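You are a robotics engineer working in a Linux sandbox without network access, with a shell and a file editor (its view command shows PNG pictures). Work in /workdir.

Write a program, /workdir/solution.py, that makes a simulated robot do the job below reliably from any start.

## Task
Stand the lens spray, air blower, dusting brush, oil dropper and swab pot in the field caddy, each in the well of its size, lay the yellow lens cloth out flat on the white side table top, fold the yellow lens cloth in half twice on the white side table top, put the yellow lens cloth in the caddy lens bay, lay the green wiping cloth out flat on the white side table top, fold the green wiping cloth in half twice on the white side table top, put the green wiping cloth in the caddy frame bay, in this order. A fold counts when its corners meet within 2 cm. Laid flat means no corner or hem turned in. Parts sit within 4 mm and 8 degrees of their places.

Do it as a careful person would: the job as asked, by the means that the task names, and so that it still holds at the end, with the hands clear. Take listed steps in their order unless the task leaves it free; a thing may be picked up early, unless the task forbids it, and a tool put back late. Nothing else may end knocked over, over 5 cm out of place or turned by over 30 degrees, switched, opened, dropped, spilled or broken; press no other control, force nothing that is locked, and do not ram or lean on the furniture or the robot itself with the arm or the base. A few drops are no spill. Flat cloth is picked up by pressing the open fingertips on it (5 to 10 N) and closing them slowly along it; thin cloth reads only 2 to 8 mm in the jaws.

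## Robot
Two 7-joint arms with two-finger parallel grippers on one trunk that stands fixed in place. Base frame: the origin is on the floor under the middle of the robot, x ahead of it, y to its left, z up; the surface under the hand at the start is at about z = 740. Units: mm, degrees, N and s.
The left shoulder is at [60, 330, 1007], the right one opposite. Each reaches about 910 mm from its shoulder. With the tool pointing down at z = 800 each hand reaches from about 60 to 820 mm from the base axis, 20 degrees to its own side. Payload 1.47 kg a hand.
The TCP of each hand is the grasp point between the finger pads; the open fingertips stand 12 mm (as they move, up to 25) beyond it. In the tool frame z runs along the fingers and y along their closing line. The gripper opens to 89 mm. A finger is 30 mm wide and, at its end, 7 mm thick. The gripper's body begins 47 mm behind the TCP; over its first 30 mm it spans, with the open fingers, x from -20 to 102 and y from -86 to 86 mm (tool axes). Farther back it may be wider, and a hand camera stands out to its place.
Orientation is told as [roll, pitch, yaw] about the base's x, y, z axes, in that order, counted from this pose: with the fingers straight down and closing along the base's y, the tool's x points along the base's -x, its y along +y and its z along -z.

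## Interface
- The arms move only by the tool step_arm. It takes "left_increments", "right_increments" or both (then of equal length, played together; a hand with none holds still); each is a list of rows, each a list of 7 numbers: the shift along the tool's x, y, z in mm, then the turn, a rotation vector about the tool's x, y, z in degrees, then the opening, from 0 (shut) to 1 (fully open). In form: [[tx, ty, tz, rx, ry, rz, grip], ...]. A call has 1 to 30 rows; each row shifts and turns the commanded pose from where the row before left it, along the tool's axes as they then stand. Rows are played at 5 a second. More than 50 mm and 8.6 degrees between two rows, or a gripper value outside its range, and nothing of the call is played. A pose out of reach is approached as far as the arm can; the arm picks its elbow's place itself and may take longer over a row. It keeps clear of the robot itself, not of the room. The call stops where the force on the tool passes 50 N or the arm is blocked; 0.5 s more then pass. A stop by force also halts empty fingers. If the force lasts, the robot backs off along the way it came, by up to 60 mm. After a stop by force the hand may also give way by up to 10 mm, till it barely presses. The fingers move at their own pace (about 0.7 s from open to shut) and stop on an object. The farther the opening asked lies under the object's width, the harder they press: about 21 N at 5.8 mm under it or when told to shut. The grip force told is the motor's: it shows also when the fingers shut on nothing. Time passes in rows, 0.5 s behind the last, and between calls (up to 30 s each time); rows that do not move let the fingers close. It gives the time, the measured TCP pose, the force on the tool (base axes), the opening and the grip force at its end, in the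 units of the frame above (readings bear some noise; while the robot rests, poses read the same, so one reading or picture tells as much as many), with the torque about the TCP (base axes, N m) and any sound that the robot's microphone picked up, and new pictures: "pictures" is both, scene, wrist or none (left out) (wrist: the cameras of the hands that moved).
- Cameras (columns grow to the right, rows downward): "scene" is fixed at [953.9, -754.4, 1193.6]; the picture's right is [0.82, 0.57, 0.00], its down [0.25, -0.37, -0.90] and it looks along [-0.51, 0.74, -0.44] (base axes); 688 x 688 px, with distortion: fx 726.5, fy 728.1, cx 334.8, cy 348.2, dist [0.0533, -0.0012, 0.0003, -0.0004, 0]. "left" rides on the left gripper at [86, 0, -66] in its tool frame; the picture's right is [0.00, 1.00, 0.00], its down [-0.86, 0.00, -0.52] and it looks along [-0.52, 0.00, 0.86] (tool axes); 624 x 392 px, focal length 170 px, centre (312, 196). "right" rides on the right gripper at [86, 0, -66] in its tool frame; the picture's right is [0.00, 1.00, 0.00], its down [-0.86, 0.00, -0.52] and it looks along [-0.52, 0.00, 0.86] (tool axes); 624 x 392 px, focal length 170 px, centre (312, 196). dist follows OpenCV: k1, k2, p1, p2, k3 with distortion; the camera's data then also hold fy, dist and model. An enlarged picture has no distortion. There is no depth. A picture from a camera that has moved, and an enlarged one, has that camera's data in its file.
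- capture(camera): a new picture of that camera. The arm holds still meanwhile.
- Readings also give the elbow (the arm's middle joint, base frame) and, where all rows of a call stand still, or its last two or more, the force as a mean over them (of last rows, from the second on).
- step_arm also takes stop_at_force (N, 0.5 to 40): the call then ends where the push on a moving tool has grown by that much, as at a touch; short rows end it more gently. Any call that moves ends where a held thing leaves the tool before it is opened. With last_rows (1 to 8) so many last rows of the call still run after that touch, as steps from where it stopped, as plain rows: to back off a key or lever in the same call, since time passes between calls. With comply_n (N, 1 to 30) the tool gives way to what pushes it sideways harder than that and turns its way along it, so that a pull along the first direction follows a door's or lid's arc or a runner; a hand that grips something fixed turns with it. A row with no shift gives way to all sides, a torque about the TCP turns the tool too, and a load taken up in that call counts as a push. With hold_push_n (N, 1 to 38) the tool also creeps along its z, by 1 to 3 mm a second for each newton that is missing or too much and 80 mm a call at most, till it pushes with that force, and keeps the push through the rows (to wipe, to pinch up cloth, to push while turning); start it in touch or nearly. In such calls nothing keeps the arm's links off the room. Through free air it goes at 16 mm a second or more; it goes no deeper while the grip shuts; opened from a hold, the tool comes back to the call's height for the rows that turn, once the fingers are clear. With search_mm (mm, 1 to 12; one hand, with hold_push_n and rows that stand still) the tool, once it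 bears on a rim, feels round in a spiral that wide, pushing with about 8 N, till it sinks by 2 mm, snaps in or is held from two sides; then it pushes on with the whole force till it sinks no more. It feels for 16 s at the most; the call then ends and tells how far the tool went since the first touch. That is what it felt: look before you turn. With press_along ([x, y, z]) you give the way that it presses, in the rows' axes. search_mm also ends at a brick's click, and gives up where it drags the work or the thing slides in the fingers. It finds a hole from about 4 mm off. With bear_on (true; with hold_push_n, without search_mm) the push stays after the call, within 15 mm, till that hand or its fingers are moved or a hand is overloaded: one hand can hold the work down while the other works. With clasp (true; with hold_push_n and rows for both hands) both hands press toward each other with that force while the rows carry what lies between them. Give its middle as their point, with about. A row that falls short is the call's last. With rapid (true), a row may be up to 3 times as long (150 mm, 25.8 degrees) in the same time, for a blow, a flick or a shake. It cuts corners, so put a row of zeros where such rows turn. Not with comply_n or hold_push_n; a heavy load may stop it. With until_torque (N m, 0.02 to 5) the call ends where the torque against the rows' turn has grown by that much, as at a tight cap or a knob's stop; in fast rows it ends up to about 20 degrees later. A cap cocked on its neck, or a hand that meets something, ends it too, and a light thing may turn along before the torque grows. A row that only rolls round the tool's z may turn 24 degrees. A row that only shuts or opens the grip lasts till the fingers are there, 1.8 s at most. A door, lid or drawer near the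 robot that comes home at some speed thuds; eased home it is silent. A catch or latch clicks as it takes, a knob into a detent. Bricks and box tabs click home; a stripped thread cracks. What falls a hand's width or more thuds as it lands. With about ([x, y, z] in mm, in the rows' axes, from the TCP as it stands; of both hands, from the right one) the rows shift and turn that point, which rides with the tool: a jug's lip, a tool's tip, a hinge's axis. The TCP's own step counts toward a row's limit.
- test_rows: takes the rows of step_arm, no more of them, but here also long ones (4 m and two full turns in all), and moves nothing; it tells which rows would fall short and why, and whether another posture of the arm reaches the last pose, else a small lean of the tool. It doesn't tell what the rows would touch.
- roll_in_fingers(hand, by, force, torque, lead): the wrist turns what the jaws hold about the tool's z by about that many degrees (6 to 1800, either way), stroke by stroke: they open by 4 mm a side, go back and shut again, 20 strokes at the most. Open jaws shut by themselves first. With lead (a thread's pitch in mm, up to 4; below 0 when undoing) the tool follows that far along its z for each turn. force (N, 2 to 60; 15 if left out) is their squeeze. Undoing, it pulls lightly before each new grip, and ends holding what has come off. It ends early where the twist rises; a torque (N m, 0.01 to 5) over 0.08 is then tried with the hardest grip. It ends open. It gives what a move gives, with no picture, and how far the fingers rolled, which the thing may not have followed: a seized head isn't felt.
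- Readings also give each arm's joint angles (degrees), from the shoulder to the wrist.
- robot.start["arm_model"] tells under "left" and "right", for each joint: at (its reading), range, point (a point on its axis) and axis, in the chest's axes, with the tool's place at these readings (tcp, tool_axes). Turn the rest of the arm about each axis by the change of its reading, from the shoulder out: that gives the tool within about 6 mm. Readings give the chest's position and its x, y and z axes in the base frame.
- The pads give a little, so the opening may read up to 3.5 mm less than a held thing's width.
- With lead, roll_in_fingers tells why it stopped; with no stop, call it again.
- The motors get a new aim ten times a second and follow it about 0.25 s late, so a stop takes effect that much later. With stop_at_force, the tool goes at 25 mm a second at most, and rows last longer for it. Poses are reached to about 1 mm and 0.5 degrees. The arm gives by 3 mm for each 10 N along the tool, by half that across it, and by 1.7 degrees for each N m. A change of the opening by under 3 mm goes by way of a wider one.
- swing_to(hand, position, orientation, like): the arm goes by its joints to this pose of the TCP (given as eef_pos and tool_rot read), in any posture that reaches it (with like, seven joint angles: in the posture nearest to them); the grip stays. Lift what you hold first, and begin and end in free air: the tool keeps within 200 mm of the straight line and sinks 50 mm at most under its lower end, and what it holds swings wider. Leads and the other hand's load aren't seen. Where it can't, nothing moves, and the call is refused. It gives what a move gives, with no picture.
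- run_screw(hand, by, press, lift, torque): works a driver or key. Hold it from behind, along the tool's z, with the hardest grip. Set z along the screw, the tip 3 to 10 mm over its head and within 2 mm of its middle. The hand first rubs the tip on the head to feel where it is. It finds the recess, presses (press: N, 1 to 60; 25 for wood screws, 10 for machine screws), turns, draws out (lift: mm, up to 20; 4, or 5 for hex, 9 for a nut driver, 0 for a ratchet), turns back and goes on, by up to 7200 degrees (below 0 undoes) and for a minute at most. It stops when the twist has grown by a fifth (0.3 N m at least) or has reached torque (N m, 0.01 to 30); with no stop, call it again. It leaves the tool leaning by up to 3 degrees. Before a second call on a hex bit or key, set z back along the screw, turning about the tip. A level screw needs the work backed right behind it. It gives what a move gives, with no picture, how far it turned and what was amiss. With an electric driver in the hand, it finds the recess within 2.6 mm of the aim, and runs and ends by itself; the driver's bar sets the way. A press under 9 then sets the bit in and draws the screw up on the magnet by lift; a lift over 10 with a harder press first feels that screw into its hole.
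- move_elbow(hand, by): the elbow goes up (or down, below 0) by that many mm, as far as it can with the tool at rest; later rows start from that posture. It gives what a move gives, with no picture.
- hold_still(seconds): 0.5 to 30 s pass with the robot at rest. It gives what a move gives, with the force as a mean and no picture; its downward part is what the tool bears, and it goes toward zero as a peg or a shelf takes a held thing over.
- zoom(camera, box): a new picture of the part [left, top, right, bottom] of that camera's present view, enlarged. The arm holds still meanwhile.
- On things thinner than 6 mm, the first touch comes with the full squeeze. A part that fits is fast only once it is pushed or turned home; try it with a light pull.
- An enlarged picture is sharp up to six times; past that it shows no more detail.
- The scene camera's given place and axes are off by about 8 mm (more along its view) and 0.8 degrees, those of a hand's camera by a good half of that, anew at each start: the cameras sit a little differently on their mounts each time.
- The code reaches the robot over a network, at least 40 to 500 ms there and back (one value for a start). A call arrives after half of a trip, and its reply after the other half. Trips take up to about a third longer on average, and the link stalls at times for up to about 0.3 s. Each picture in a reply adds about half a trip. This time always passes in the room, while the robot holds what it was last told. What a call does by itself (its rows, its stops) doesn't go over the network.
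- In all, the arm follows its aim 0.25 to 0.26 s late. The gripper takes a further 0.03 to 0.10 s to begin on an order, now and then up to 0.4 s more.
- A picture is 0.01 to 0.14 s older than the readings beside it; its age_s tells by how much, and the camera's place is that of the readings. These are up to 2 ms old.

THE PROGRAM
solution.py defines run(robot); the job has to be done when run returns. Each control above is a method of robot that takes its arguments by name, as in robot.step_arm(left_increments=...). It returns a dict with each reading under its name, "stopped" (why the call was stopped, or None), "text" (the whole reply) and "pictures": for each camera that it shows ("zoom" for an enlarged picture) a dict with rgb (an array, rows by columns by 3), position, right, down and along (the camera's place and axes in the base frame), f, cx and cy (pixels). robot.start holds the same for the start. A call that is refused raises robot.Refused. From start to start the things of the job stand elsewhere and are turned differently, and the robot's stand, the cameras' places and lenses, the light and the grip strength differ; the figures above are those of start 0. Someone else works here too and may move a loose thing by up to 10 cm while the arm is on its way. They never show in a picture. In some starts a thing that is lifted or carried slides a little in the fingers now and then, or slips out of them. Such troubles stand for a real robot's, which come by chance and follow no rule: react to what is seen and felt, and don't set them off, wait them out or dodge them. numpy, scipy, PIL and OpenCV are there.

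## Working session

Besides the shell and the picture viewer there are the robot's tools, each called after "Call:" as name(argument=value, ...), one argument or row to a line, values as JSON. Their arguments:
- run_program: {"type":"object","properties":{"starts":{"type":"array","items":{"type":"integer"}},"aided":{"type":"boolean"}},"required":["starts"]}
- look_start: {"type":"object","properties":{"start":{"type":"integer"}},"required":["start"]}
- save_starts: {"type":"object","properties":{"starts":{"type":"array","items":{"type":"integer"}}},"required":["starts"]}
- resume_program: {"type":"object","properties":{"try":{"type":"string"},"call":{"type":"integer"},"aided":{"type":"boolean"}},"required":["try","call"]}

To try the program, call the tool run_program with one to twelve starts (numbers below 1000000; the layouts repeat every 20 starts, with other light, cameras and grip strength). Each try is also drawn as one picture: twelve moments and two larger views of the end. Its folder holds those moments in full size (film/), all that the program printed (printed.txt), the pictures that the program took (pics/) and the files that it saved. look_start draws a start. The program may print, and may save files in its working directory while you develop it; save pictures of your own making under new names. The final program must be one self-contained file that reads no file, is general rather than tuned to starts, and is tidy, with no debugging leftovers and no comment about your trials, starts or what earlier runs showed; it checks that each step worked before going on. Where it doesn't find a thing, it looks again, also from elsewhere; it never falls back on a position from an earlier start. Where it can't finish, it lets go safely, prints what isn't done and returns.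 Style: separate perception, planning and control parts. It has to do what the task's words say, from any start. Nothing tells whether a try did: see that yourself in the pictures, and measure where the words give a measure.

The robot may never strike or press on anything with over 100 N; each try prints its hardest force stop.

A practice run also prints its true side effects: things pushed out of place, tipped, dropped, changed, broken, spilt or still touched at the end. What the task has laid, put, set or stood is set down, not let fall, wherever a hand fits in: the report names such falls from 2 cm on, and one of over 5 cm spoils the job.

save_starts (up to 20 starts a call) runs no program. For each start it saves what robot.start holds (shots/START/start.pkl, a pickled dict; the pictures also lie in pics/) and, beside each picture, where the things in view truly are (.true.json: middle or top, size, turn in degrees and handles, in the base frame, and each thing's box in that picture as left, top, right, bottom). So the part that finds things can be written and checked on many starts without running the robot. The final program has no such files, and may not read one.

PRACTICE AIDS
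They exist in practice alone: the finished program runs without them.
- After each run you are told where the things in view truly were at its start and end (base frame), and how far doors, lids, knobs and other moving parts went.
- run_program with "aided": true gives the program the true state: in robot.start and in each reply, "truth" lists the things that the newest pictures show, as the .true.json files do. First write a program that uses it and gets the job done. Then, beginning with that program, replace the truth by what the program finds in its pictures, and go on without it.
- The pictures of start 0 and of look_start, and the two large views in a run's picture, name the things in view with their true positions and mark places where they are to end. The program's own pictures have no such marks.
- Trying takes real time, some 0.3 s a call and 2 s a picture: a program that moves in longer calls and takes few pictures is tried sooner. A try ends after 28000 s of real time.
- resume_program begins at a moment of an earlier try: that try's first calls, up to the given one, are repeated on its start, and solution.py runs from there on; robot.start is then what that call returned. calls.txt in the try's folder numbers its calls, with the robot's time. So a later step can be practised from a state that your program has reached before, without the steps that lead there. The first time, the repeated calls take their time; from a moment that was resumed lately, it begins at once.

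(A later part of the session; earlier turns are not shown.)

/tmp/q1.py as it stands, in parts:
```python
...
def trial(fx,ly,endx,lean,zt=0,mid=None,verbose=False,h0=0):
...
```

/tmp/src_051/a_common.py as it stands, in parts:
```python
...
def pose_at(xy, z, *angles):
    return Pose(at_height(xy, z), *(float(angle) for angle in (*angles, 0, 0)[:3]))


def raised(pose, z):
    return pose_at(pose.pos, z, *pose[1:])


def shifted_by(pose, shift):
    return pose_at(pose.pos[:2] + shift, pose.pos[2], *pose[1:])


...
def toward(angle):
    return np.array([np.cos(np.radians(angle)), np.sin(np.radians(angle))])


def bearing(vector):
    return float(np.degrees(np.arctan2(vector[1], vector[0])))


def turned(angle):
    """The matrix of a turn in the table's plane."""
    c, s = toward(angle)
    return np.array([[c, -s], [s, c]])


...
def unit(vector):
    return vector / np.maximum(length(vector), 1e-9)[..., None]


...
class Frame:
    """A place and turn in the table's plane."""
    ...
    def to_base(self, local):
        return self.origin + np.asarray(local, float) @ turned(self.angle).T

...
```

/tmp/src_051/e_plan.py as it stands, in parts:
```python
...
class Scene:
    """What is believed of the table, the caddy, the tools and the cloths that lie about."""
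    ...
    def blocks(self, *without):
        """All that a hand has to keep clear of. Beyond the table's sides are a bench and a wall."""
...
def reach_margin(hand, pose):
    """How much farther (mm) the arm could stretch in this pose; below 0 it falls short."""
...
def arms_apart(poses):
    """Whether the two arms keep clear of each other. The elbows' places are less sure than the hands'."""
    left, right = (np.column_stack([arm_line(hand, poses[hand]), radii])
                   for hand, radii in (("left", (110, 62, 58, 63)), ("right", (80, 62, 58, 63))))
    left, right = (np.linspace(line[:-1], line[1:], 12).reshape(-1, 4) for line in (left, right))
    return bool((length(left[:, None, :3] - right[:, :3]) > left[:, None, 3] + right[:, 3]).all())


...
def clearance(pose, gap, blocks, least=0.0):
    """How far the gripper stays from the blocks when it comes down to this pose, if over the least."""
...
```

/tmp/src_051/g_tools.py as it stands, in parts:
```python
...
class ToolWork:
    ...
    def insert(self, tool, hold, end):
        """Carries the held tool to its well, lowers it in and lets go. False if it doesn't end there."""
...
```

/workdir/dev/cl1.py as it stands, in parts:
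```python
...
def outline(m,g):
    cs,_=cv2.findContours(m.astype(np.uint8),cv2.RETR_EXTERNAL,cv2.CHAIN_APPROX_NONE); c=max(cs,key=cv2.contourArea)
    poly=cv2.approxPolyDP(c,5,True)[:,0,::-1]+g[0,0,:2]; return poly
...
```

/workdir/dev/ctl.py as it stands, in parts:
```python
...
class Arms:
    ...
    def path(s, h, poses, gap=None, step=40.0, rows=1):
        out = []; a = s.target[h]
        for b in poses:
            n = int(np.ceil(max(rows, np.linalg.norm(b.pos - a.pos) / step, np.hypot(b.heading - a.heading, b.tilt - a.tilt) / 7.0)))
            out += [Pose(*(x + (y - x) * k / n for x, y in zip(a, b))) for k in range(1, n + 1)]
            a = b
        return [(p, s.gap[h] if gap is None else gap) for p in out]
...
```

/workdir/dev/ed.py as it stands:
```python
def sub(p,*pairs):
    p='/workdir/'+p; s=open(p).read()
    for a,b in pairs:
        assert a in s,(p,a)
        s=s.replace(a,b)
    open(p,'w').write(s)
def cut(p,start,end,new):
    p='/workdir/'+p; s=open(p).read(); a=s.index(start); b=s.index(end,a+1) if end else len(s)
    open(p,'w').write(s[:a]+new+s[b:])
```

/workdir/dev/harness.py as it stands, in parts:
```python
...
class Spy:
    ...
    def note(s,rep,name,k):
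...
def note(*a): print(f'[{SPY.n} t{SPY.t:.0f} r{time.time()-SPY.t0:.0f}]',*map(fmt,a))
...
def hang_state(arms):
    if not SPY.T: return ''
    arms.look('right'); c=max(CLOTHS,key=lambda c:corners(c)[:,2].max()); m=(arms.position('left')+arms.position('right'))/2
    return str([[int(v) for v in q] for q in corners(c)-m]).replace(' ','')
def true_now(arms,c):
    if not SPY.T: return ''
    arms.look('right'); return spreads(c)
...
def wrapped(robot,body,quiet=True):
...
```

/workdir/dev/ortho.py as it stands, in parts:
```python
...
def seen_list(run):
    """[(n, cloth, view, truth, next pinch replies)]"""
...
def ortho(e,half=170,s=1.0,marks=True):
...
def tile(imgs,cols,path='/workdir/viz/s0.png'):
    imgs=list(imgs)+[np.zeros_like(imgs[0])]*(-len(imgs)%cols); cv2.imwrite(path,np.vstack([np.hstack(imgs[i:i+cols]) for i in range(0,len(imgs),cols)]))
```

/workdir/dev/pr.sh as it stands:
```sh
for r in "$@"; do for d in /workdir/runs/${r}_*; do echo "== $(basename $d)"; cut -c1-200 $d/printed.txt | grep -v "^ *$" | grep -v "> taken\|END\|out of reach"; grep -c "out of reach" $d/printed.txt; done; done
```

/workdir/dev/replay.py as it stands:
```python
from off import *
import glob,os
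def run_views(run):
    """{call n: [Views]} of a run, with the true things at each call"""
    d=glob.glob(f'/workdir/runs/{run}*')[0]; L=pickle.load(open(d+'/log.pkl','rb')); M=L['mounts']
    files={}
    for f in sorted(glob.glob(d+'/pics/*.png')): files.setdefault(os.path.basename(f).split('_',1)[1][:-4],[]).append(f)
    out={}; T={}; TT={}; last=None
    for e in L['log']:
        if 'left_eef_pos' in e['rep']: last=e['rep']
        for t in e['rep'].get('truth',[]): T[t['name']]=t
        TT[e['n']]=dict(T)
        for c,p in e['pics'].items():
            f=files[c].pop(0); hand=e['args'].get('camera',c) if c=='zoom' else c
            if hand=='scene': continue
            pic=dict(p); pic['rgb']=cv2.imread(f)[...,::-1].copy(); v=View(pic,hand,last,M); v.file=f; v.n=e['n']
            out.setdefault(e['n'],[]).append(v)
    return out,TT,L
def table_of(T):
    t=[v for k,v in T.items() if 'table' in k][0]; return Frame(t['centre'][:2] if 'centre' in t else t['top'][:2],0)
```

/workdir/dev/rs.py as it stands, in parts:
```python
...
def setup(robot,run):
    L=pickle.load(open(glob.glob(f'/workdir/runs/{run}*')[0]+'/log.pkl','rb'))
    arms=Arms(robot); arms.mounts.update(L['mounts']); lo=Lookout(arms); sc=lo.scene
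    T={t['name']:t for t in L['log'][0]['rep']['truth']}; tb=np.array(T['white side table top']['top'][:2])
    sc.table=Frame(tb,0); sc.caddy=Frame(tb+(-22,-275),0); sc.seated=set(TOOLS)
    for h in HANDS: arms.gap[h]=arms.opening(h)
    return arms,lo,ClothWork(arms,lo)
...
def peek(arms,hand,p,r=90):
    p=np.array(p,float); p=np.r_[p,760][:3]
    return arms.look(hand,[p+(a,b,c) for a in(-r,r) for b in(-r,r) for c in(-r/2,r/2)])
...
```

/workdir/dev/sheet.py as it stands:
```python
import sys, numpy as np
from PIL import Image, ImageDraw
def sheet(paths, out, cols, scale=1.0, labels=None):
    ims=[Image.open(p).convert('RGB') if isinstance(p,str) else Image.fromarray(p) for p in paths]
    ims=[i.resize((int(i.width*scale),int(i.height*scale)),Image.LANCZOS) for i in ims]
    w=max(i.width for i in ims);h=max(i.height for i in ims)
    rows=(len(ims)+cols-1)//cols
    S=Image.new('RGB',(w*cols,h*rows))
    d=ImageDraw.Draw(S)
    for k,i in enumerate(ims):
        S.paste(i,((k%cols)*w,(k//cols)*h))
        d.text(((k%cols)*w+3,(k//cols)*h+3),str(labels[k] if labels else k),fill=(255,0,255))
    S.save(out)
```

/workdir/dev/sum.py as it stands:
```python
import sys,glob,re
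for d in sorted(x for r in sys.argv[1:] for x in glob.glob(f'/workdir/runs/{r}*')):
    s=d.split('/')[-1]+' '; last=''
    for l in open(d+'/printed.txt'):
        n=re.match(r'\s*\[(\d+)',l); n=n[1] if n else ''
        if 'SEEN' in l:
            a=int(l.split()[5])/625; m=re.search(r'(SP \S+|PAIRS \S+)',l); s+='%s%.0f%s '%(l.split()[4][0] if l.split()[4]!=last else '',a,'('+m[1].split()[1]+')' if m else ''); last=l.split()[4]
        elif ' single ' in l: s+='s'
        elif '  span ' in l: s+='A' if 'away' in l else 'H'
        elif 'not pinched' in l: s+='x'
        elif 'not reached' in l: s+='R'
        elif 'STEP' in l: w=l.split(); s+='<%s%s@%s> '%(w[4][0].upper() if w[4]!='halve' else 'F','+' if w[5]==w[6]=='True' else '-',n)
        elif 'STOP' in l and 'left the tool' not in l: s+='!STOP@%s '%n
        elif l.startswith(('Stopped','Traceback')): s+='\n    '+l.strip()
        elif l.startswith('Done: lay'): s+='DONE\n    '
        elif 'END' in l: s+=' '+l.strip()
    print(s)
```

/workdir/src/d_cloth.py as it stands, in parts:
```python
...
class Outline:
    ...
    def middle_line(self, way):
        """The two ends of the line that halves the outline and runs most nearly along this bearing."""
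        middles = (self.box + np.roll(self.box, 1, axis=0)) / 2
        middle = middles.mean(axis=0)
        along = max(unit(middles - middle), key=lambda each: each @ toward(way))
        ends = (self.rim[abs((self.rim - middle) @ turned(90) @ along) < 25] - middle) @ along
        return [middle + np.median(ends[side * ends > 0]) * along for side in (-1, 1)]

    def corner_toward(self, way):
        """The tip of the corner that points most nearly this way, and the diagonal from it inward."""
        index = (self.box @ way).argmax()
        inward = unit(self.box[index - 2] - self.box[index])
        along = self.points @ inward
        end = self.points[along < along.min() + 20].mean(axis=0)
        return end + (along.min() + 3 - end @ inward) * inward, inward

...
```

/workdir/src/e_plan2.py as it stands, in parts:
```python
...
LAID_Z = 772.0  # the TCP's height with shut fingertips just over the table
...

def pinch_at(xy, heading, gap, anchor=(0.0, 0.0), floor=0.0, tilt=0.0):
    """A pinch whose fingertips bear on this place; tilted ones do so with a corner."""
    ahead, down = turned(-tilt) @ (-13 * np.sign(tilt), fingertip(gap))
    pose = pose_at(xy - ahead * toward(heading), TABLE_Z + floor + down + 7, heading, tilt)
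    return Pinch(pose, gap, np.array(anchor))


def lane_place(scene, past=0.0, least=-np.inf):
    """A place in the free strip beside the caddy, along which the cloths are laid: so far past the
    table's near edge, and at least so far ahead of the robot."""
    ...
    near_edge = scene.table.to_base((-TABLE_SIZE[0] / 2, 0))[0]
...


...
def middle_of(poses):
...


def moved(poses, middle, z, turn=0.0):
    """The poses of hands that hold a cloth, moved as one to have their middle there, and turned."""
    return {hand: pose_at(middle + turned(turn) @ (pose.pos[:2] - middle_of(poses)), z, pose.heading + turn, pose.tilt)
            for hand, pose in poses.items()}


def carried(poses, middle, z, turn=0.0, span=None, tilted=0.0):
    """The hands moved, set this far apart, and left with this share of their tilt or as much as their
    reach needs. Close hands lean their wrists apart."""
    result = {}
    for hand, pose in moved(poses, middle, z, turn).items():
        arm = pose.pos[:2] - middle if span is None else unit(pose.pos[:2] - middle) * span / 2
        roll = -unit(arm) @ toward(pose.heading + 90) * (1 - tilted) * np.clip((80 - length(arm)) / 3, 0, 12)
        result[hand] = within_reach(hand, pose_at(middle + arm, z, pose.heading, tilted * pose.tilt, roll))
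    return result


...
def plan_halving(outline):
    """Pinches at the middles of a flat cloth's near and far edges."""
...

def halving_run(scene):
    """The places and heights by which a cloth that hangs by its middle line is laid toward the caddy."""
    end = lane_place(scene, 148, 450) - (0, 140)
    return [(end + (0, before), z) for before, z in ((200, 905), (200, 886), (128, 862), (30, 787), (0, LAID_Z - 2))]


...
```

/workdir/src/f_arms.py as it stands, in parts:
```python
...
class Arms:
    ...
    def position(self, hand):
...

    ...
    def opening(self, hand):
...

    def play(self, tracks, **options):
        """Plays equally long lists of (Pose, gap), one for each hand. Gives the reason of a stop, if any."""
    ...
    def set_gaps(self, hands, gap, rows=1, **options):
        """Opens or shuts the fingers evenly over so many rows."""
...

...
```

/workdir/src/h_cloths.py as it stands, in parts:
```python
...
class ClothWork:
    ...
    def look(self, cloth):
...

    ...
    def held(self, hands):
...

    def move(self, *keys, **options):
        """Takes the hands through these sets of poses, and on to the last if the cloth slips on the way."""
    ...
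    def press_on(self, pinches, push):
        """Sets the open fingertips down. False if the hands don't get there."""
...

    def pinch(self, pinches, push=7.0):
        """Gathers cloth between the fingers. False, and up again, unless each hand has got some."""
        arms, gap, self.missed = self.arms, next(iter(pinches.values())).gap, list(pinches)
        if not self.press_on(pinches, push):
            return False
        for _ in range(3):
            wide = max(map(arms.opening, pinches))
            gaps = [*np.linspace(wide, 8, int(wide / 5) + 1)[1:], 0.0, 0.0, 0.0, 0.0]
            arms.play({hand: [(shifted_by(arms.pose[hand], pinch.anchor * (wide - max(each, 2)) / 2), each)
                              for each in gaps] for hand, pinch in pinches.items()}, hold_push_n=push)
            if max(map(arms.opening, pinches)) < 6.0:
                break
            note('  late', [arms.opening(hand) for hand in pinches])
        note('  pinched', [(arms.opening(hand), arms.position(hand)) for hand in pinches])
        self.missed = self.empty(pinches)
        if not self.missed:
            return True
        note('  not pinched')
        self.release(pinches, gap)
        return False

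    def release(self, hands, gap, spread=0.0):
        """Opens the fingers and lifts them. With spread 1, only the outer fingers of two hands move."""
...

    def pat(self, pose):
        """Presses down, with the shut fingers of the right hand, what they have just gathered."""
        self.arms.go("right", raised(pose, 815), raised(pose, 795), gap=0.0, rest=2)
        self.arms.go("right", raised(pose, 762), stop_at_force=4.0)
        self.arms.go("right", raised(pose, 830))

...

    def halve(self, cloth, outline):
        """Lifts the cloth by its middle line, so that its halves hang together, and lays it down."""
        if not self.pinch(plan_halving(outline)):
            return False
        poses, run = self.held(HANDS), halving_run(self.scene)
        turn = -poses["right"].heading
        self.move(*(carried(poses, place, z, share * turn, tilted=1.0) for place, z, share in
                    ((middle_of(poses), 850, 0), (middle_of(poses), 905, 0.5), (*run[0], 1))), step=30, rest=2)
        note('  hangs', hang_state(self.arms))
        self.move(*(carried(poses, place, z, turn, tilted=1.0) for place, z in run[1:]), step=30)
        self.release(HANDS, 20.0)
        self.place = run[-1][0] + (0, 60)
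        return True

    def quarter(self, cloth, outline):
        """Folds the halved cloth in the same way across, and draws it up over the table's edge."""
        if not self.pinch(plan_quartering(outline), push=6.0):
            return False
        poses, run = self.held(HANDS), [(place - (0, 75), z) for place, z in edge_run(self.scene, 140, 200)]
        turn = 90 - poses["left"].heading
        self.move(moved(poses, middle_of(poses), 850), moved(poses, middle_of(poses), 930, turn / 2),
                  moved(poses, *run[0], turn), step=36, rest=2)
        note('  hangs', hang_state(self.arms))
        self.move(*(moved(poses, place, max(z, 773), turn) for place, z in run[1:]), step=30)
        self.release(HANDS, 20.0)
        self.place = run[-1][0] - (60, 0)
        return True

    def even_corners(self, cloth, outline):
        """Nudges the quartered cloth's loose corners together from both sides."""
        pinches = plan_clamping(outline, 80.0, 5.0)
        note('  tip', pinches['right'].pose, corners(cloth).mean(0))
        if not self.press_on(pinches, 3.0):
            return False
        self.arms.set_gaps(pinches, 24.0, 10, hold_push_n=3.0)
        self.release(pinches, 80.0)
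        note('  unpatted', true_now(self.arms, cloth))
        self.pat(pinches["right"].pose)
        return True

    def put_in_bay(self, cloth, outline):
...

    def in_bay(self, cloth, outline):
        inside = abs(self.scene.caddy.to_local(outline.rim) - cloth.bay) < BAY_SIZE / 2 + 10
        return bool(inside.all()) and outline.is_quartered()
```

```bash
cd /workdir; cat dev/ed.py; python3 - <<'E'
import sys; sys.path.insert(0,'dev')
from ed import *
cut('src/e_plan2.py','def halving_run(scene):','zzzz_none','') if False else None
s=open('src/e_plan2.py').read()
i=s.index('def halving_run(scene):')
s=s[:i]+'''def short_run(end, way, floor=0.0):
    """The places and heights by which a cloth that hangs by its middle line is laid along this bearing."""
    stations = ((200, 905), (200, 886), (128, 862), (30, 787), (0, LAID_Z - 2))
    return [(end - before * toward(way), z + floor) for before, z in stations]


def side_by_side(left, right, gap, tilts, anchor=(0.0, 0.0), roll=0.0):
    """Pinches at two places close to each other. The wrists lean apart."""
    across = unit(left - right)
    return {"left": pinch_at(left, bearing(across), gap, anchor, tilt=-tilts[0], roll=-roll),
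            "right": pinch_at(right, bearing(-across), gap, anchor, tilt=-tilts[1], roll=roll)}


def plan_quartering(outline):
    """Pinches at the middles of a halved cloth's long edges."""
    fold, hems = outline.middle_line(90.0)
    across = unit(hems - fold)
    return side_by_side(hems - 16 * across, fold + 10 * across, 56.0, (25, 15))


def plan_evening(outline):
    """A pinch with a finger on each side of a quartered cloth's loose corners, on its far left."""
    tip, inward = outline.corner_toward(toward(45))
    return {"left": pinch_at(tip + 5 * inward, bearing(-inward), 80.0)}


def plan_lifting(outline, inner=20.0, gap=40.0, roll=2.0, half=50.0):
    """Pinches at both ends of a quartered cloth's near edge, its last fold. The inner fingers stay in
    place on the cloth, and the outer ones sweep all its layers up against them."""
    near, far = outline.middle_line(0.0)
    inward = unit(far - near)
    middle, across = near + (inner - gap / 2) * inward, half * turned(90) @ inward
    return side_by_side(middle + across, middle - across, gap, (30, 10), inward, roll)


def bay_run(scene, cloth):
    """The places and heights by which a hanging, quartered cloth is drawn over the far wall of its bay."""
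    stations = ((112, 935), (108, 915), (85, 900), (60, 880), (-28, 797), (-54, LAID_Z + CADDY_FLOOR))
    return [(scene.caddy.to_base(np.add(cloth.bay, (x, 0))), z) for x, z in stations]
'''
open('src/e_plan2.py','w').write(s)
sub('src/e_plan2.py',('''def pinch_at(xy, heading, gap, anchor=(0.0, 0.0), floor=0.0, tilt=0.0):''','''def pinch_at(xy, heading, gap, anchor=(0.0, 0.0), floor=0.0, tilt=0.0, roll=0.0):'''),
('TABLE_Z + floor + down + 7, heading, tilt)','TABLE_Z + floor + down + 7, heading, tilt, roll)'),
('''    return {hand: pose_at(middle + turned(turn) @ (pose.pos[:2] - middle_of(poses)), z, pose.heading + turn, pose.tilt)
            for hand, pose in poses.items()}''','''    return {hand: pose_at(middle + turned(turn) @ (pose.pos[:2] - middle_of(poses)), z,
                          pose.heading + turn, pose.tilt, pose.roll) for hand, pose in poses.items()}'''))
s=open('src/h_cloths.py').read()
i=s.index('    def halve(self'); j=s.index('    def in_bay')
s=s[:i]+'''    def halve(self, cloth, outline):
        """Lifts the cloth by its middle line, so that its halves hang together, and lays it down."""
        if not self.pinch(plan_halving(outline)):
            return False
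        poses, run = self.held(HANDS), short_run(lane_place(self.scene, 148, 450) - (0, 140), -90)
        turn = -poses["right"].heading
        self.move(*(carried(poses, place, z, share * turn, tilted=1.0) for place, z, share in
                    ((middle_of(poses), 850, 0), (middle_of(poses), 905, 0.5), (*run[0], 1))), step=30, rest=2)
        note('  hangs', hang_state(self.arms))
        self.move(*(carried(poses, place, z, turn, tilted=1.0) for place, z in run[1:]), step=30)
        self.release(HANDS, 20.0)
        self.place = run[-1][0] + (0, 60)
        return True

    def lay_homeward(self, run, lift, gap):
        """Lifts a cloth that is held side by side, and lays it toward the robot along the run."""
        poses = self.held(HANDS)
        turn = self.scene.caddy.angle + 90 - poses["left"].heading
        self.move(*(moved(poses, middle_of(poses) + (ahead, 0), z, share * turn) for ahead, z, share in lift),
                  moved(poses, *run[0], turn), step=32, rest=2)
        note('  hangs', hang_state(self.arms))
        self.move(*(moved(poses, place, z, turn) for place, z in run[1:]), step=30)
        self.release(HANDS, gap)
        self.place = run[-1][0] + (60, 0)

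    def quarter(self, cloth, outline):
        """Folds the halved cloth in the same way across."""
        if not self.pinch(plan_quartering(outline), push=10.0, in_turn=True):
            return False
        run = short_run(lane_place(self.scene, 70, 400) - (0, 70), 180, 2.0)
        self.lay_homeward(run, ((0, 850, 0), (0, 905, 0.5)), 20.0)
        return True

    def even_corners(self, cloth, outline):
        """Nudges the quartered cloth's loose corners together from both sides."""
        pinches = plan_evening(outline)
        if not self.press_on(pinches, 3.0):
            return False
        self.arms.set_gaps(pinches, 24.0, 10, hold_push_n=3.0)
        self.release(pinches, 80.0)
        note('  unpatted', true_now(self.arms, cloth))
        self.pat("left", pinches["left"].pose)
        return True

    def put_in_bay(self, cloth, outline, push=6.0, **k):
        """Lifts the quartered cloth by its last fold and lays it in its bay."""
        if not self.pinch(plan_lifting(outline, **k), push=push):
            return False
        self.lay_homeward(bay_run(self.scene, cloth), ((10, 810, 0), (60, 890, 0.3), (70, 935, 0.6)), 16.0)
        return True

'''+s[j:]
i=s.index('    def pinch(self'); j=s.index("        note('  pinched'")
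s=s[:i]+'''    def gather(self, pinches, push):
        """Shuts the fingers slowly while they press on the cloth."""
        arms = self.arms
        for _ in range(3):
            wide = max(map(arms.opening, pinches))
            gaps = [*np.linspace(wide, 8, int(wide / 5) + 1)[1:], 0.0, 0.0, 0.0, 0.0]
            arms.play({hand: [(shifted_by(arms.pose[hand], pinch.anchor * (wide - max(each, 2)) / 2), each)
                              for each in gaps] for hand, pinch in pinches.items()}, hold_push_n=push)
            if not arms.reply["stopped"] or max(map(arms.opening, pinches)) < 6.0:
                return
            note('  late', [arms.opening(hand) for hand in pinches])

    def pinch(self, pinches, push=7.0, in_turn=False):
        """Gathers cloth between the fingers. False, and up again, unless each hand has got some."""
        arms, gap, self.missed = self.arms, next(iter(pinches.values())).gap, list(pinches)
        if not self.press_on(pinches, push):
            return False
        if in_turn:
            self.gather({"right": pinches["right"]}, push)
            arms.set_gaps(["left"], gap, 3, hold_push_n=push)
        self.gather({"left": pinches["left"]} if in_turn else pinches, push)
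'''+s[j:]
open('src/h_cloths.py','w').write(s)
sub('src/h_cloths.py',('''    def pat(self, pose):
        """Presses down, with the shut fingers of the right hand, what they have just gathered."""
        self.arms.go("right", raised(pose, 815), raised(pose, 795), gap=0.0, rest=2)
        self.arms.go("right", raised(pose, 762), stop_at_force=4.0)
        self.arms.go("right", raised(pose, 830))''','''    def pat(self, hand, pose):
        """Presses down, with the shut fingers, what they have just gathered."""
        self.arms.go(hand, raised(pose, 815), raised(pose, 795), gap=0.0, rest=2)
        self.arms.go(hand, raised(pose, 762), stop_at_force=4.0)
        self.arms.go(hand, raised(pose, 830))'''))
E
cat > /tmp/r1.py <<'E'
import sys; sys.path.insert(0,'/workdir/dev')
from lib import *
import lib
for tb in ((510,99),(510,148),(560,198),(560,98),(660,98),(610,148)):
    sc=Scene(); sc.table=Frame(tb,0); sc.caddy=Frame(np.add(tb,(-22,-275)),0); sc.seated=set(TOOLS)
    P={h:p.pose for h,p in side_by_side(np.array([500,50.]),np.array([500,-50.]),40.,(30,10)).items()}
    for c in CLOTHS:
        print(tb,c.colour,[[int(reach_margin(h,p)) for h,p in moved(P,pl,z).items()]+[int(arms_apart(moved(P,pl,z))),int(min(clearance(p,16,sc.blocks()) for p in moved(P,pl,z).values()))] for pl,z in bay_run(sc,c)])
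E
python3 /tmp/r1.py; grep -n "late" runs/071*/printed.txt | head
```

```text
def sub(p,*pairs):
    p='/workdir/'+p; s=open(p).read()
    for a,b in pairs:
        assert a in s,(p,a)
        s=s.replace(a,b)
    open(p,'w').write(s)
def cut(p,start,end,new):
    p='/workdir/'+p; s=open(p).read(); a=s.index(start); b=s.index(end,a+1) if end else len(s)
    open(p,'w').write(s[:a]+new+s[b:])
(510, 99) yellow [[98, 206, 0, 40], [97, 194, 0, 40], [90, 167, 0, 40], [82, 136, 0, 40], [49, 30, 0, 9], [37, 3, 0, 0]]
(510, 99) green [[46, 122, 0, 40], [53, 132, 0, 40], [75, 158, 0, 38], [98, 188, 0, 33], [105, 191, 0, 9], [98, 164, 0, 0]]
(510, 148) yellow [[116, 195, 0, 40], [114, 195, 0, 40], [108, 177, 0, 40], [100, 147, 0, 40], [66, 46, 0, 9], [54, 21, 0, 0]]
(510, 148) green [[69, 115, 0, 40], [77, 125, 0, 40], [99, 151, 0, 38], [124, 180, 0, 33], [122, 199, 0, 9], [115, 175, 0, 0]]
(560, 198) yellow [[147, 179, 0, 40], [147, 178, 0, 40], [141, 174, 0, 40], [135, 169, 0, 40], [108, 112, 0, 9], [98, 88, 0, 0]]
(560, 198) green [[45, 58, 0, 40], [52, 67, 0, 40], [76, 93, 0, 38], [102, 121, 0, 33], [152, 183, 0, 9], [147, 179, 0, 0]]
(560, 98) yellow [[111, 227, 0, 40], [110, 226, 0, 40], [104, 212, 0, 40], [97, 182, 0, 40], [68, 78, 0, 9], [58, 51, 0, 0]]
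(560, 98) green [[3, 75, 0, 40], [10, 85, 0, 40], [32, 111, 0, 38], [56, 140, 0, 33], [117, 229, 0, 9], [111, 213, 0, 0]]
(660, 98) yellow [[58, 136, 0, 40], [65, 147, 0, 40], [87, 173, 0, 40], [110, 202, 0, 40], [101, 176, 0, 9], [93, 149, 0, 0]]
(660, 98) green [[-83, -20, 0, 40], [-77, -11, 0, 40], [-54, 14, 0, 38], [-30, 42, 0, 33], [50, 140, 0, 9], [71, 167, 0, 0]]
(610, 148) yellow [[125, 175, 0, 40], [133, 186, 0, 40], [133, 205, 0, 40], [128, 202, 0, 40], [104, 139, 0, 9], [95, 113, 0, 0]]
(610, 148) green [[-18, 21, 0, 40], [-11, 30, 0, 40], [11, 56, 0, 38], [36, 84, 0, 33], [118, 181, 0, 9], [139, 207, 0, 0]]
runs/071_start152/printed.txt:83:[161 t312 r451]   late (1.70 8.60)
runs/071_start152/printed.txt:84:[162 t314 r459]   late (1.70 8.60)
runs/071_start152/printed.txt:85:[163 t320 r480]   late (1.70 8.60)
runs/071_start153/printed.txt:136:[331 t703 r1512]   late (6.40)
runs/071_start153/printed.txt:137:[332 t705 r1519]   late (7.20)
runs/071_start153/printed.txt:138:[333 t706 r1528]   late (7.20)
runs/071_start154/printed.txt:47:[88 t192 r205]   late (8.00)
runs/071_start154/printed.txt:48:[89 t194 r211]   late (8.00)
runs/071_start154/printed.txt:94:[197 t495 r913]   late (7.50)
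runs/071_start154/printed.txt:95:[198 t502 r955]   late (6.00)
```

```bash
cd /workdir; python3 - <<'E'
import sys; sys.path.insert(0,'dev')
from ed import *
cut('src/e_plan2.py','def moved(poses','def carried(','''def moved(poses, middle, z, turn=0.0):
    """The poses of hands that hold a cloth, moved as one to have their middle there, and turned."""
    return {hand: pose_at(middle + turned(turn) @ (pose.pos[:2] - middle_of(poses)), z,
                          pose.heading + turn, pose.tilt, pose.roll) for hand, pose in poses.items()}


def leant_forward(poses):
    """Hands that are side by side, with their fingers pointed as far ahead as their reach needs."""
    trials = [{hand: pose._replace(roll=pose.roll - np.sign(pose.heading) * lean)
               for hand, pose in poses.items()} for lean in range(0, 36, 3)]
    return max(trials, key=lambda trial: min(12, *(reach_margin(*each) for each in trial.items())))


''')
sub('src/h_cloths.py',('''        self.move(*(moved(poses, middle_of(poses) + (ahead, 0), z, share * turn) for ahead, z, share in lift),
                  moved(poses, *run[0], turn), step=32, rest=2)
        note('  hangs', hang_state(self.arms))
        self.move(*(moved(poses, place, z, turn) for place, z in run[1:]), step=30)
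''','''        keys = [moved(poses, middle_of(poses) + (ahead, 0), z, share * turn) for ahead, z, share in lift]
        keys = [leant_forward(key) for key in keys + [moved(poses, place, z, turn) for place, z in run]]
        self.move(*keys[:len(lift) + 1], step=32, rest=2)
        note('  hangs', hang_state(self.arms))
        self.move(*keys[len(lift) + 1:], step=30)
'''))
E
cat > /tmp/r1.py <<'E'
import sys; sys.path.insert(0,'/workdir/dev')
from lib import *
import lib
for tb in ((510,99),(560,98),(660,98)):
    sc=Scene(); sc.table=Frame(tb,0); sc.caddy=Frame(np.add(tb,(-22,-275)),0); sc.seated=set(TOOLS)
    P={h:p.pose for h,p in side_by_side(np.array([500,50.]),np.array([500,-50.]),40.,(30,10)).items()}
    for c in CLOTHS:
        K=[leant_forward(moved(P,pl,z)) for pl,z in bay_run(sc,c)]
        print(tb,c.colour,[[int(reach_margin(h,p)) for h,p in k.items()]+[int(k['right'].roll)]+[int(clearance(p,16,sc.blocks())) for p in k.values()] for k in K])
print(P)
for b in sc.blocks()[:9]: print(b.frame.origin,b.half,b.top,[round(clearance(p,16,[b])) for p in K[-1].values()])
E
python3 /tmp/r1.py
```

```text
(510, 99) yellow [[98, 206, 0, 40, 40], [97, 194, 0, 40, 40], [90, 167, 0, 40, 40], [82, 136, 0, 40, 40], [49, 30, 0, 30, 9], [37, 3, 0, 5, 0]]
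(510, 99) green [[46, 122, 0, 40, 40], [53, 132, 0, 40, 40], [75, 158, 0, 38, 40], [98, 188, 0, 33, 38], [105, 191, 0, 30, 9], [98, 164, 0, 5, 0]]
(560, 98) yellow [[111, 227, 0, 40, 40], [110, 226, 0, 40, 40], [104, 212, 0, 40, 40], [97, 182, 0, 40, 40], [68, 78, 0, 30, 9], [58, 51, 0, 5, 0]]
(560, 98) green [[14, 88, 3, 40, 40], [21, 98, 3, 40, 40], [32, 111, 0, 38, 40], [56, 140, 0, 33, 38], [117, 229, 0, 30, 9], [111, 213, 0, 5, 0]]
(660, 98) yellow [[58, 136, 0, 40, 40], [65, 147, 0, 40, 40], [87, 173, 0, 40, 40], [110, 202, 0, 40, 40], [101, 176, 0, 30, 9], [93, 149, 0, 5, 0]]
(660, 98) green [[14, 114, 33, 40, 40], [13, 111, 30, 40, 40], [12, 103, 21, 40, 40], [19, 107, 15, 32, 37], [50, 140, 0, 30, 9], [71, 167, 0, 5, 0]]
{'left': Pose(pos=array([500.  ,  50.69, 774.19]), heading=90.0, tilt=-30.0, roll=-0.0), 'right': Pose(pos=array([500.  , -41.35, 772.78]), heading=-90.0, tilt=-10.0, roll=0.0)}
[ 660.  -783.5] [900 500] 790.0 [40, 28]
[ 660.  -833.5] [900 500] 830.0 [40, 0]
[660.  967.5] [900 500] 2740.0 [40, 40]
[ 638.  -266.5] [226.5   0. ] 774.0 [40, 26]
[638.  -87.5] [226.5   0. ] 774.0 [21, 40]
[ 864.5 -177. ] [ 0.  89.5] 774.0 [40, 40]
[ 411.5 -177. ] [ 0.  89.5] 774.0 [40, 40]
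[ 576.5 -177. ] [ 0.  89.5] 774.0 [5, 5]
[ 741.5 -177. ] [ 0.  89.5] 774.0 [40, 40]
```

```bash
cd /workdir; python3 - <<'E'
import sys; sys.path.insert(0,'dev')
from ed import *
sub('src/e_plan2.py',('gap, (30, 10), inward, roll)','gap, (33, 6), inward, roll)'),('(-54, LAID_Z + CADDY_FLOOR))','(-51, LAID_Z + CADDY_FLOOR + 2))'),('np.add(cloth.bay, (x, 0))','np.add(cloth.bay, (x, 10))'))
E
cat > solution.py <<'E'
import sys; sys.path.insert(0,'/workdir/dev')
from lab2 import *
def body(robot):
    arms,lo,w=setup(robot,'071_start160'); c=CLOTHS[0]; w.place=np.array([465.,-10]); o=w.look(c)
    w.quarter(c,o); o=w.look(c)
    pinch=w.pinch
    def spy(p,**k):
        r=pinch(p,**k); peek(arms,'right',arms.position('right')+(10,0,-20),50); peek(arms,'left',arms.position('left')+(10,0,-20),50); return r
    w.pinch=spy
    w.put_in_bay(c,o); o=w.look(c)
def run(robot): wrapped(robot,body)
E
```

```text
(no output)
```

Call:
resume_program(
  try="071_start160",
  call=146,
  aided=true,
)

```text
start 160: the program ran to its end; ended at 363 s after 32 calls; force stops 0; side effects: none; picture: runs/079_start160/film.png
truly, at the start (base frame, mm): dusting brush middle [456.0, 71.0, 785.0], turned 96.0 degrees; lens spray middle [407.0, -5.0, 790.0], turned -105.0 degrees; oil dropper middle [397.0, 150.0, 772.0], turned -116.0 degrees; air blower middle [592.0, 2.0, 799.0], turned -49.0 degrees; swab pot middle [536.0, 107.0, 780.0], turned -38.0 degrees; yellow lens cloth middle [467.0, 313.0, 755.0], its own corners [[390.0, 346.0, 741.0], [441.0, 320.0, 741.0], [547.0, 216.0, 741.0], [405.0, 313.0, 760.0]], 27% lying open; white side table top top [610.0, 98.0, 740.0], turned -90.0 degrees; caddy lens bay top [444.0, -177.0, 744.0], turned -90.0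 degrees; green wiping cloth middle [615.0, 322.0, 757.0], its own corners [[648.0, 371.0, 741.0], [671.0, 303.0, 742.0], [655.0, 305.0, 780.0], [521.0, 347.0, 741.0]], 26% lying open; caddy frame bay top [609.0, -177.0, 744.0], turned -90.0 degrees; field caddy middle [588.0, -177.0, 757.0], turned -90.0 degrees; stub aerial middle [545.0, -349.0, 795.0], turned -90.0 degrees; green key cap middle [383.0, -365.0, 775.0], turned -90.0 degrees; stub aerial middle [545.0, -393.0, 795.0], turned -90.0 degrees; round cell middle [433.0, -415.0, 781.0], turned -90.0 degrees; round cell middle [485.0, -415.0, 781.0], turned -90.0 degrees
truly, at the end (base frame, mm): dusting brush middle [714.0, -119.0, 789.0], turned 55.0 degrees; lens spray middle [715.0, -178.0, 793.0], turned -135.0 degrees; oil dropper middle [715.0, -238.0, 776.0], turned -162.0 degrees; air blower middle [779.0, -135.0, 803.0], turned -65.0 degrees; swab pot middle [780.0, -220.0, 784.0], turned -86.0 degrees; yellow lens cloth middle [447.0, -168.0, 747.0], its own corners [[507.0, -112.0, 745.0], [496.0, -103.0, 748.0], [509.0, -106.0, 746.0], [507.0, -112.0, 746.0]], 26% lying open; white side table top top [610.0, 98.0, 740.0], turned -90.0 degrees; caddy lens bay top [444.0, -180.0, 744.0], turned -90.0 degrees; green wiping cloth middle [615.0, 322.0, 757.0], its own corners [[648.0, 371.0, 741.0], [671.0, 303.0, 742.0], [655.0, 305.0, 780.0], [521.0, 347.0, 741.0]], 26% lying open; caddy frame bay top [609.0, -179.0, 744.0], turned -90.0 degrees; green key cap middle [383.0, -365.0, 775.0], turned -90.0 degrees; stub aerial middle [545.0, -349.0, 795.0], turned -90.0 degrees; field caddy middle [588.0, -179.0, 757.0], turned -90.0 degrees; red key cap middle [383.0, -415.0, 775.0], turned -90.0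 degrees; round cell middle [433.0, -415.0, 781.0], turned -90.0 degrees; round cell middle [485.0, -415.0, 781.0], turned -90.0 degrees
```

```bash
cd /workdir; sh dev/pr.sh 079; cat dev/last.py; ls runs/079*/pics
```

```text
== 079_start160
[2 t296 r2] SEEN yellow 31705 [128.4,256.5] [5.4,0.0,2.0,3.8] open 0.5 top 751.0 [[336,49,743],[584,55,742],[591,49,741],[344,47,741]] PAIRS 9
[8 t315 r52]   pinched ((3.00 [465.1,30.8,770.0]) (3.30 [466.0,-51.6,768.6]))
[10 t318 r69]   hangs [[49,366,-157],[72,298,-156],[56,300,-118],[-77,342,-157]]
[11 t322 r84]   release ((3.20 [401.6,47.7,774.4]) (2.60 [399.5,-35.2,772.4]))
[15 t330 r102] SEEN yellow 16243 [126.7,134.7] [5.7,4.0,7.1,0.0] open 0.25 top 754.0 [[498,69,741],[502,66,744],[515,61,741],[505,61,741]] SP 19/19
[20 t343 r125]   pinched ((3.00 [399.6,56.6,770.6]) (3.30 [395.4,-28.3,767.8]))
[25 t350 r161]   hangs [[-5,44,-143],[13,59,-129],[7,52,-144],[-3,47,-142]]
[26 t353 r185]   release ((3.00 [392.1,-124.8,776.2]) (3.30 [393.6,-209.4,776.3]))
[30 t361 r198]   untwist [5.4,-29.5,22.8,148.2,8.5,50.7,21.3]
[32 t362 r199] SEEN yellow 16757 [132.7,134.7] [3.0,2.9,2.7,2.0] open 0.26 top 758.0 [[507,-112,745],[496,-103,748],[509,-106,746],[507,-112,746]] SP 14/15
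0
import sys,glob,os; sys.path.insert(0,'/workdir/dev')
from sheet import sheet
n=int(sys.argv[1]); f=[x for r in sys.argv[2:] for x in sorted(glob.glob(f'/workdir/runs/{r}*/pics/*zoom.png'))[-n:]]
sheet(f,'/workdir/viz/s0.png',4,.55,labels=[x.split('/')[3][:3]+' '+os.path.basename(x)[:3] for x in f])
180_zoom.json
180_zoom.png
182_zoom.json
182_zoom.png
191_right.json
191_right.png
197_zoom.json
197_zoom.png
203_zoom.json
203_zoom.png
204_zoom.json
204_zoom.png
208_right.json
208_right.png
215_zoom.json
215_zoom.png
```

```bash
cd /workdir; python3 dev/last.py 4 079
```

```text
(no output)
```

View /workdir/viz/s0.png

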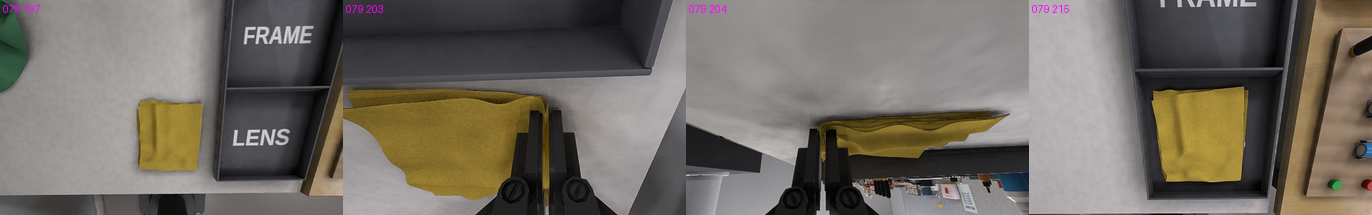

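```bash
cd /workdir; python3 dev/sum.py 071; cat /tmp/v1.py; cat /tmp/v3.py
```

```text
071_start152 y26 s46 H50 sx49 sx49 s36 x34 H53 H61 A51 s48 
    Stopped: the yellow lens cloth could not be laid flat [222 t440 r860] END
071_start153 y27 s42 H40 s48 x47 A64 A97 51(48) <F+@186> 27(62/62) <Q+@199> 28(49/49) <E+@213> 23(32/32) <P+@231> DONE
    g27 s54 A74 H99 52(7) <F+@299> 27(21/21) <Q+@312> 27(15/16) <E+@326> 43 <P-@351> s44 sx23 
    Stopped: the green wiping cloth lies out of reach [399 t836 r1970] END
071_start154 y26 s40 H48 A73 A85 A97 50(10) <F+@166> 25(10/10) <Q+@178> 25(11/11) <E+@192> 28 <P-@212> sx17 s!STOP@235 27 sx18 
    Stopped: the yellow lens cloth lies out of reach [276 t685 r1568] END
071_start155 y26 s39 H92 A99 51(14) <F+@202> !STOP@217 
    Stopped: the yellow lens cloth was not found [235 t600 r978] END
071_start156 y26 s41 H47 H64 A96 H95 51(16) <F+@160> 26(32/32) <Q+@171> 26(26/26) <E+@185> 24(45/47) <P-@204> s28(32) s71 A81 H85 A97 51(21) <F+@306> 27(53/54) <Q-@318> 
    Stopped: the yellow lens cloth did not keep its folds [320 t751 r1613] END
071_start157 y26 s40 s25 H62 A81 A77 A77 A98 51(12) <F+@220> 27(33/33) <Q+@232> 27(31/31) <E+@249> 24(31/31) <P+@266> DONE
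    g27 s73 A100 52(7) <F+@319> 26(15/15) <Q+@331> 26(12/12) <E+@347> 24(31/32) <P+@366> DONE
     [368 t854 r1816] END
071_start158 y26 s45 H45 s32 x!STOP@138 33 s64 A99 51(15) <F+@179> 27(24/25) <Q+@190> 26(13/13) <E+@203> 27 <P-@220> s41 H67 A95 50(10) <F+@279> 25(27/27) <Q+@290> 26(24/24) <E+@303> 24(10/11) <P+@321> DONE
    g26 s55 H69 A98 A95 A97 A96 52(17) <F+@423> 26(19/21) <Q+@434> 26(26/27) <E+@447> 29 <P-@472> s37 sx32 sx!STOP@521 24 
    Stopped: the green wiping cloth lies out of reach [531 t1193 r2654] END
071_start159 y26 s44 H46 s42 x!STOP@145 46 s!STOP@147 R45 s49 s71 A85 A95 49(14) <F+@258> 26(21/21) <Q+@270> 26(19/19) <E+@287> 24(21/21) <P+@304> DONE
    g27 s73 A100 52(7) <F+@353> 26(16/16) <Q+@365> 26(12/12) <E+@379> 25(37/40) <P+@400> DONE
     [402 t871 r1817] END
071_start160 y26 s44 H52 A97 A96 51(9) <F+@146> 25(39/39) <Q+@157> 25(22/25) <E+@170> 23(30/35) <P+@187> DONE
    g26 s57 H70 A88 A95 51(24) <F+@262> 26(16/16) <Q+@273> 26(11/11) <E+@286> 23(40/46) <P-@305> s46 s46 s60 H58 s39 x38 s38 s36 s37(46) s60 
    Stopped: the green wiping cloth could not be laid flat [476 t1029 r2170] END
071_start161 y26 s42 H41 s64 A94 x88 H31 s31 A52 x!STOP@192 48 s31 
    Stopped: the yellow lens cloth could not be laid flat [214 t455 r826] END
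071_start168 y27 s45 H48 sx49 s32 x33 s33 A43 s30 s32 sx33 
    Stopped: the yellow lens cloth could not be laid flat [262 t463 r805] END
071_start170 
    Stopped: the oil dropper could not be stood in its well [592 t1266 r1328] END
import sys; sys.path.insert(0,'/workdir/dev')
from ortho import *
imgs=[]
for r in sys.argv[1:]:
    S=seen_list(r)[:8]
    row=[ortho(e,150,0.8) for e in S]
    imgs+=row+[np.zeros_like(row[0])]*(8-len(row))
tile(imgs,8)
import sys; sys.path.insert(0,'/workdir/dev')
from ortho import *
imgs=[]
for r in sys.argv[1:]:
  for d in sorted(glob.glob(f'/workdir/runs/{r}*')):
    for e in seen_list(os.path.basename(d)):
        if e['pinch'] and e['T']:
            g=[(h[0],e['pinch'][1][h+'_finger_gap'],read_pose(e['pinch'][1],h)[0][2],read_pose(e['pinch'][0],h)[0][2]) for h in HANDS if read_pose(e['pinch'][0],h)[0][2]<795]
            if any(x[1]<.9 for x in g): imgs.append(ortho(e,160,1.2)); print(e['run'],e['n'],' '.join('%s %.1f z%.1f from %.1f'%x for x in g))
tile(imgs[:20],5)
```

```bash
cd /workdir; cat dev/ortho.py; python3 - <<'E'
import sys; sys.path.insert(0,'/workdir/dev')
from ortho import *
imgs=[]
for r in ('071_start152','071_start168','071_start161'):
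    S=seen_list(r)[:12]
    row=[ortho(e,150,0.85) for e in S]
    imgs+=row+[np.zeros_like(row[0])]*(12-len(row))
tile(imgs,6)
E
```

```text
from replay import *
import re
def seen_list(run):
    """[(n, cloth, view, truth, next pinch replies)]"""
    V,TT,L=run_views(run); d=glob.glob(f'/workdir/runs/{run}*')[0]; R={e['n']:e['rep'] for e in L['log']}; out=[]
    for l in open(d+'/printed.txt'):
        if 'SEEN' in l:
            n=int(l[1:].split()[0]); c=CLOTHS['green' in l]; k=max(m for m in V if m<=n and 'zoom' in V[m][0].file); out.append(dict(n=n,cloth=c,view=V[k][0],T=TT[n].get(c.name),pinch=None,table=table_of(TT[0]),run=d[-3:]))
        if '  pinched' in l and out and out[-1]['pinch'] is None:
            n=int(l[1:].split()[0]); out[-1]['pinch']=(R[n-1],R[n])
    return out
def ortho(e,half=170,s=1.0,marks=True):
    v=e['view']; o,_=find_outline(v,e["cloth"],e["table"],np.r_[np.mean(e["T"]["own_corners"],0)[:2],742]); m=o.middle; k=np.arange(half,-half,-1/s)
    G=np.stack(np.meshgrid(m[0]+k,m[1]+k,indexing='ij'),-1); rgb=cv2.imread(v.file); P=at_height(G,742)
    img=np.dstack([v.sample(rgb[...,i].astype(np.float32),P) for i in range(3)]).clip(0,255).astype(np.uint8).copy()
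    px=lambda p:(int((m[1]+half-p[1])*s),int((m[0]+half-p[0])*s))
    if marks:
        if e['T']:
            for c in e['T']['own_corners']: cv2.circle(img,px(c),3,(0,0,255) if c[2]<748 else (255,0,255),-1)
        if e['pinch']:
            for h in HANDS:
                p,A=read_pose(e['pinch'][0],h)
                if p[2]<790:
                    g=e['pinch'][0][h+'_finger_gap']/2
                    for sg in (1,-1): cv2.polylines(img,[np.array([px(p+A@(x,sg*y,25)) for x,y in ((15,g),(15,g+7),(-15,g+7),(-15,g))])],True,(255,255,255) if e['pinch'][1][h+'_finger_gap']>.5 else (0,0,0),1)
    cv2.putText(img,f"{e['run']} {e['n']} {e['T'] and e['T']['lies_open']}",(3,12),0,.45,(255,0,0),1)
    return img
def tile(imgs,cols,path='/workdir/viz/s0.png'):
    imgs=list(imgs)+[np.zeros_like(imgs[0])]*(-len(imgs)%cols); cv2.imwrite(path,np.vstack([np.hstack(imgs[i:i+cols]) for i in range(0,len(imgs),cols)]))
```

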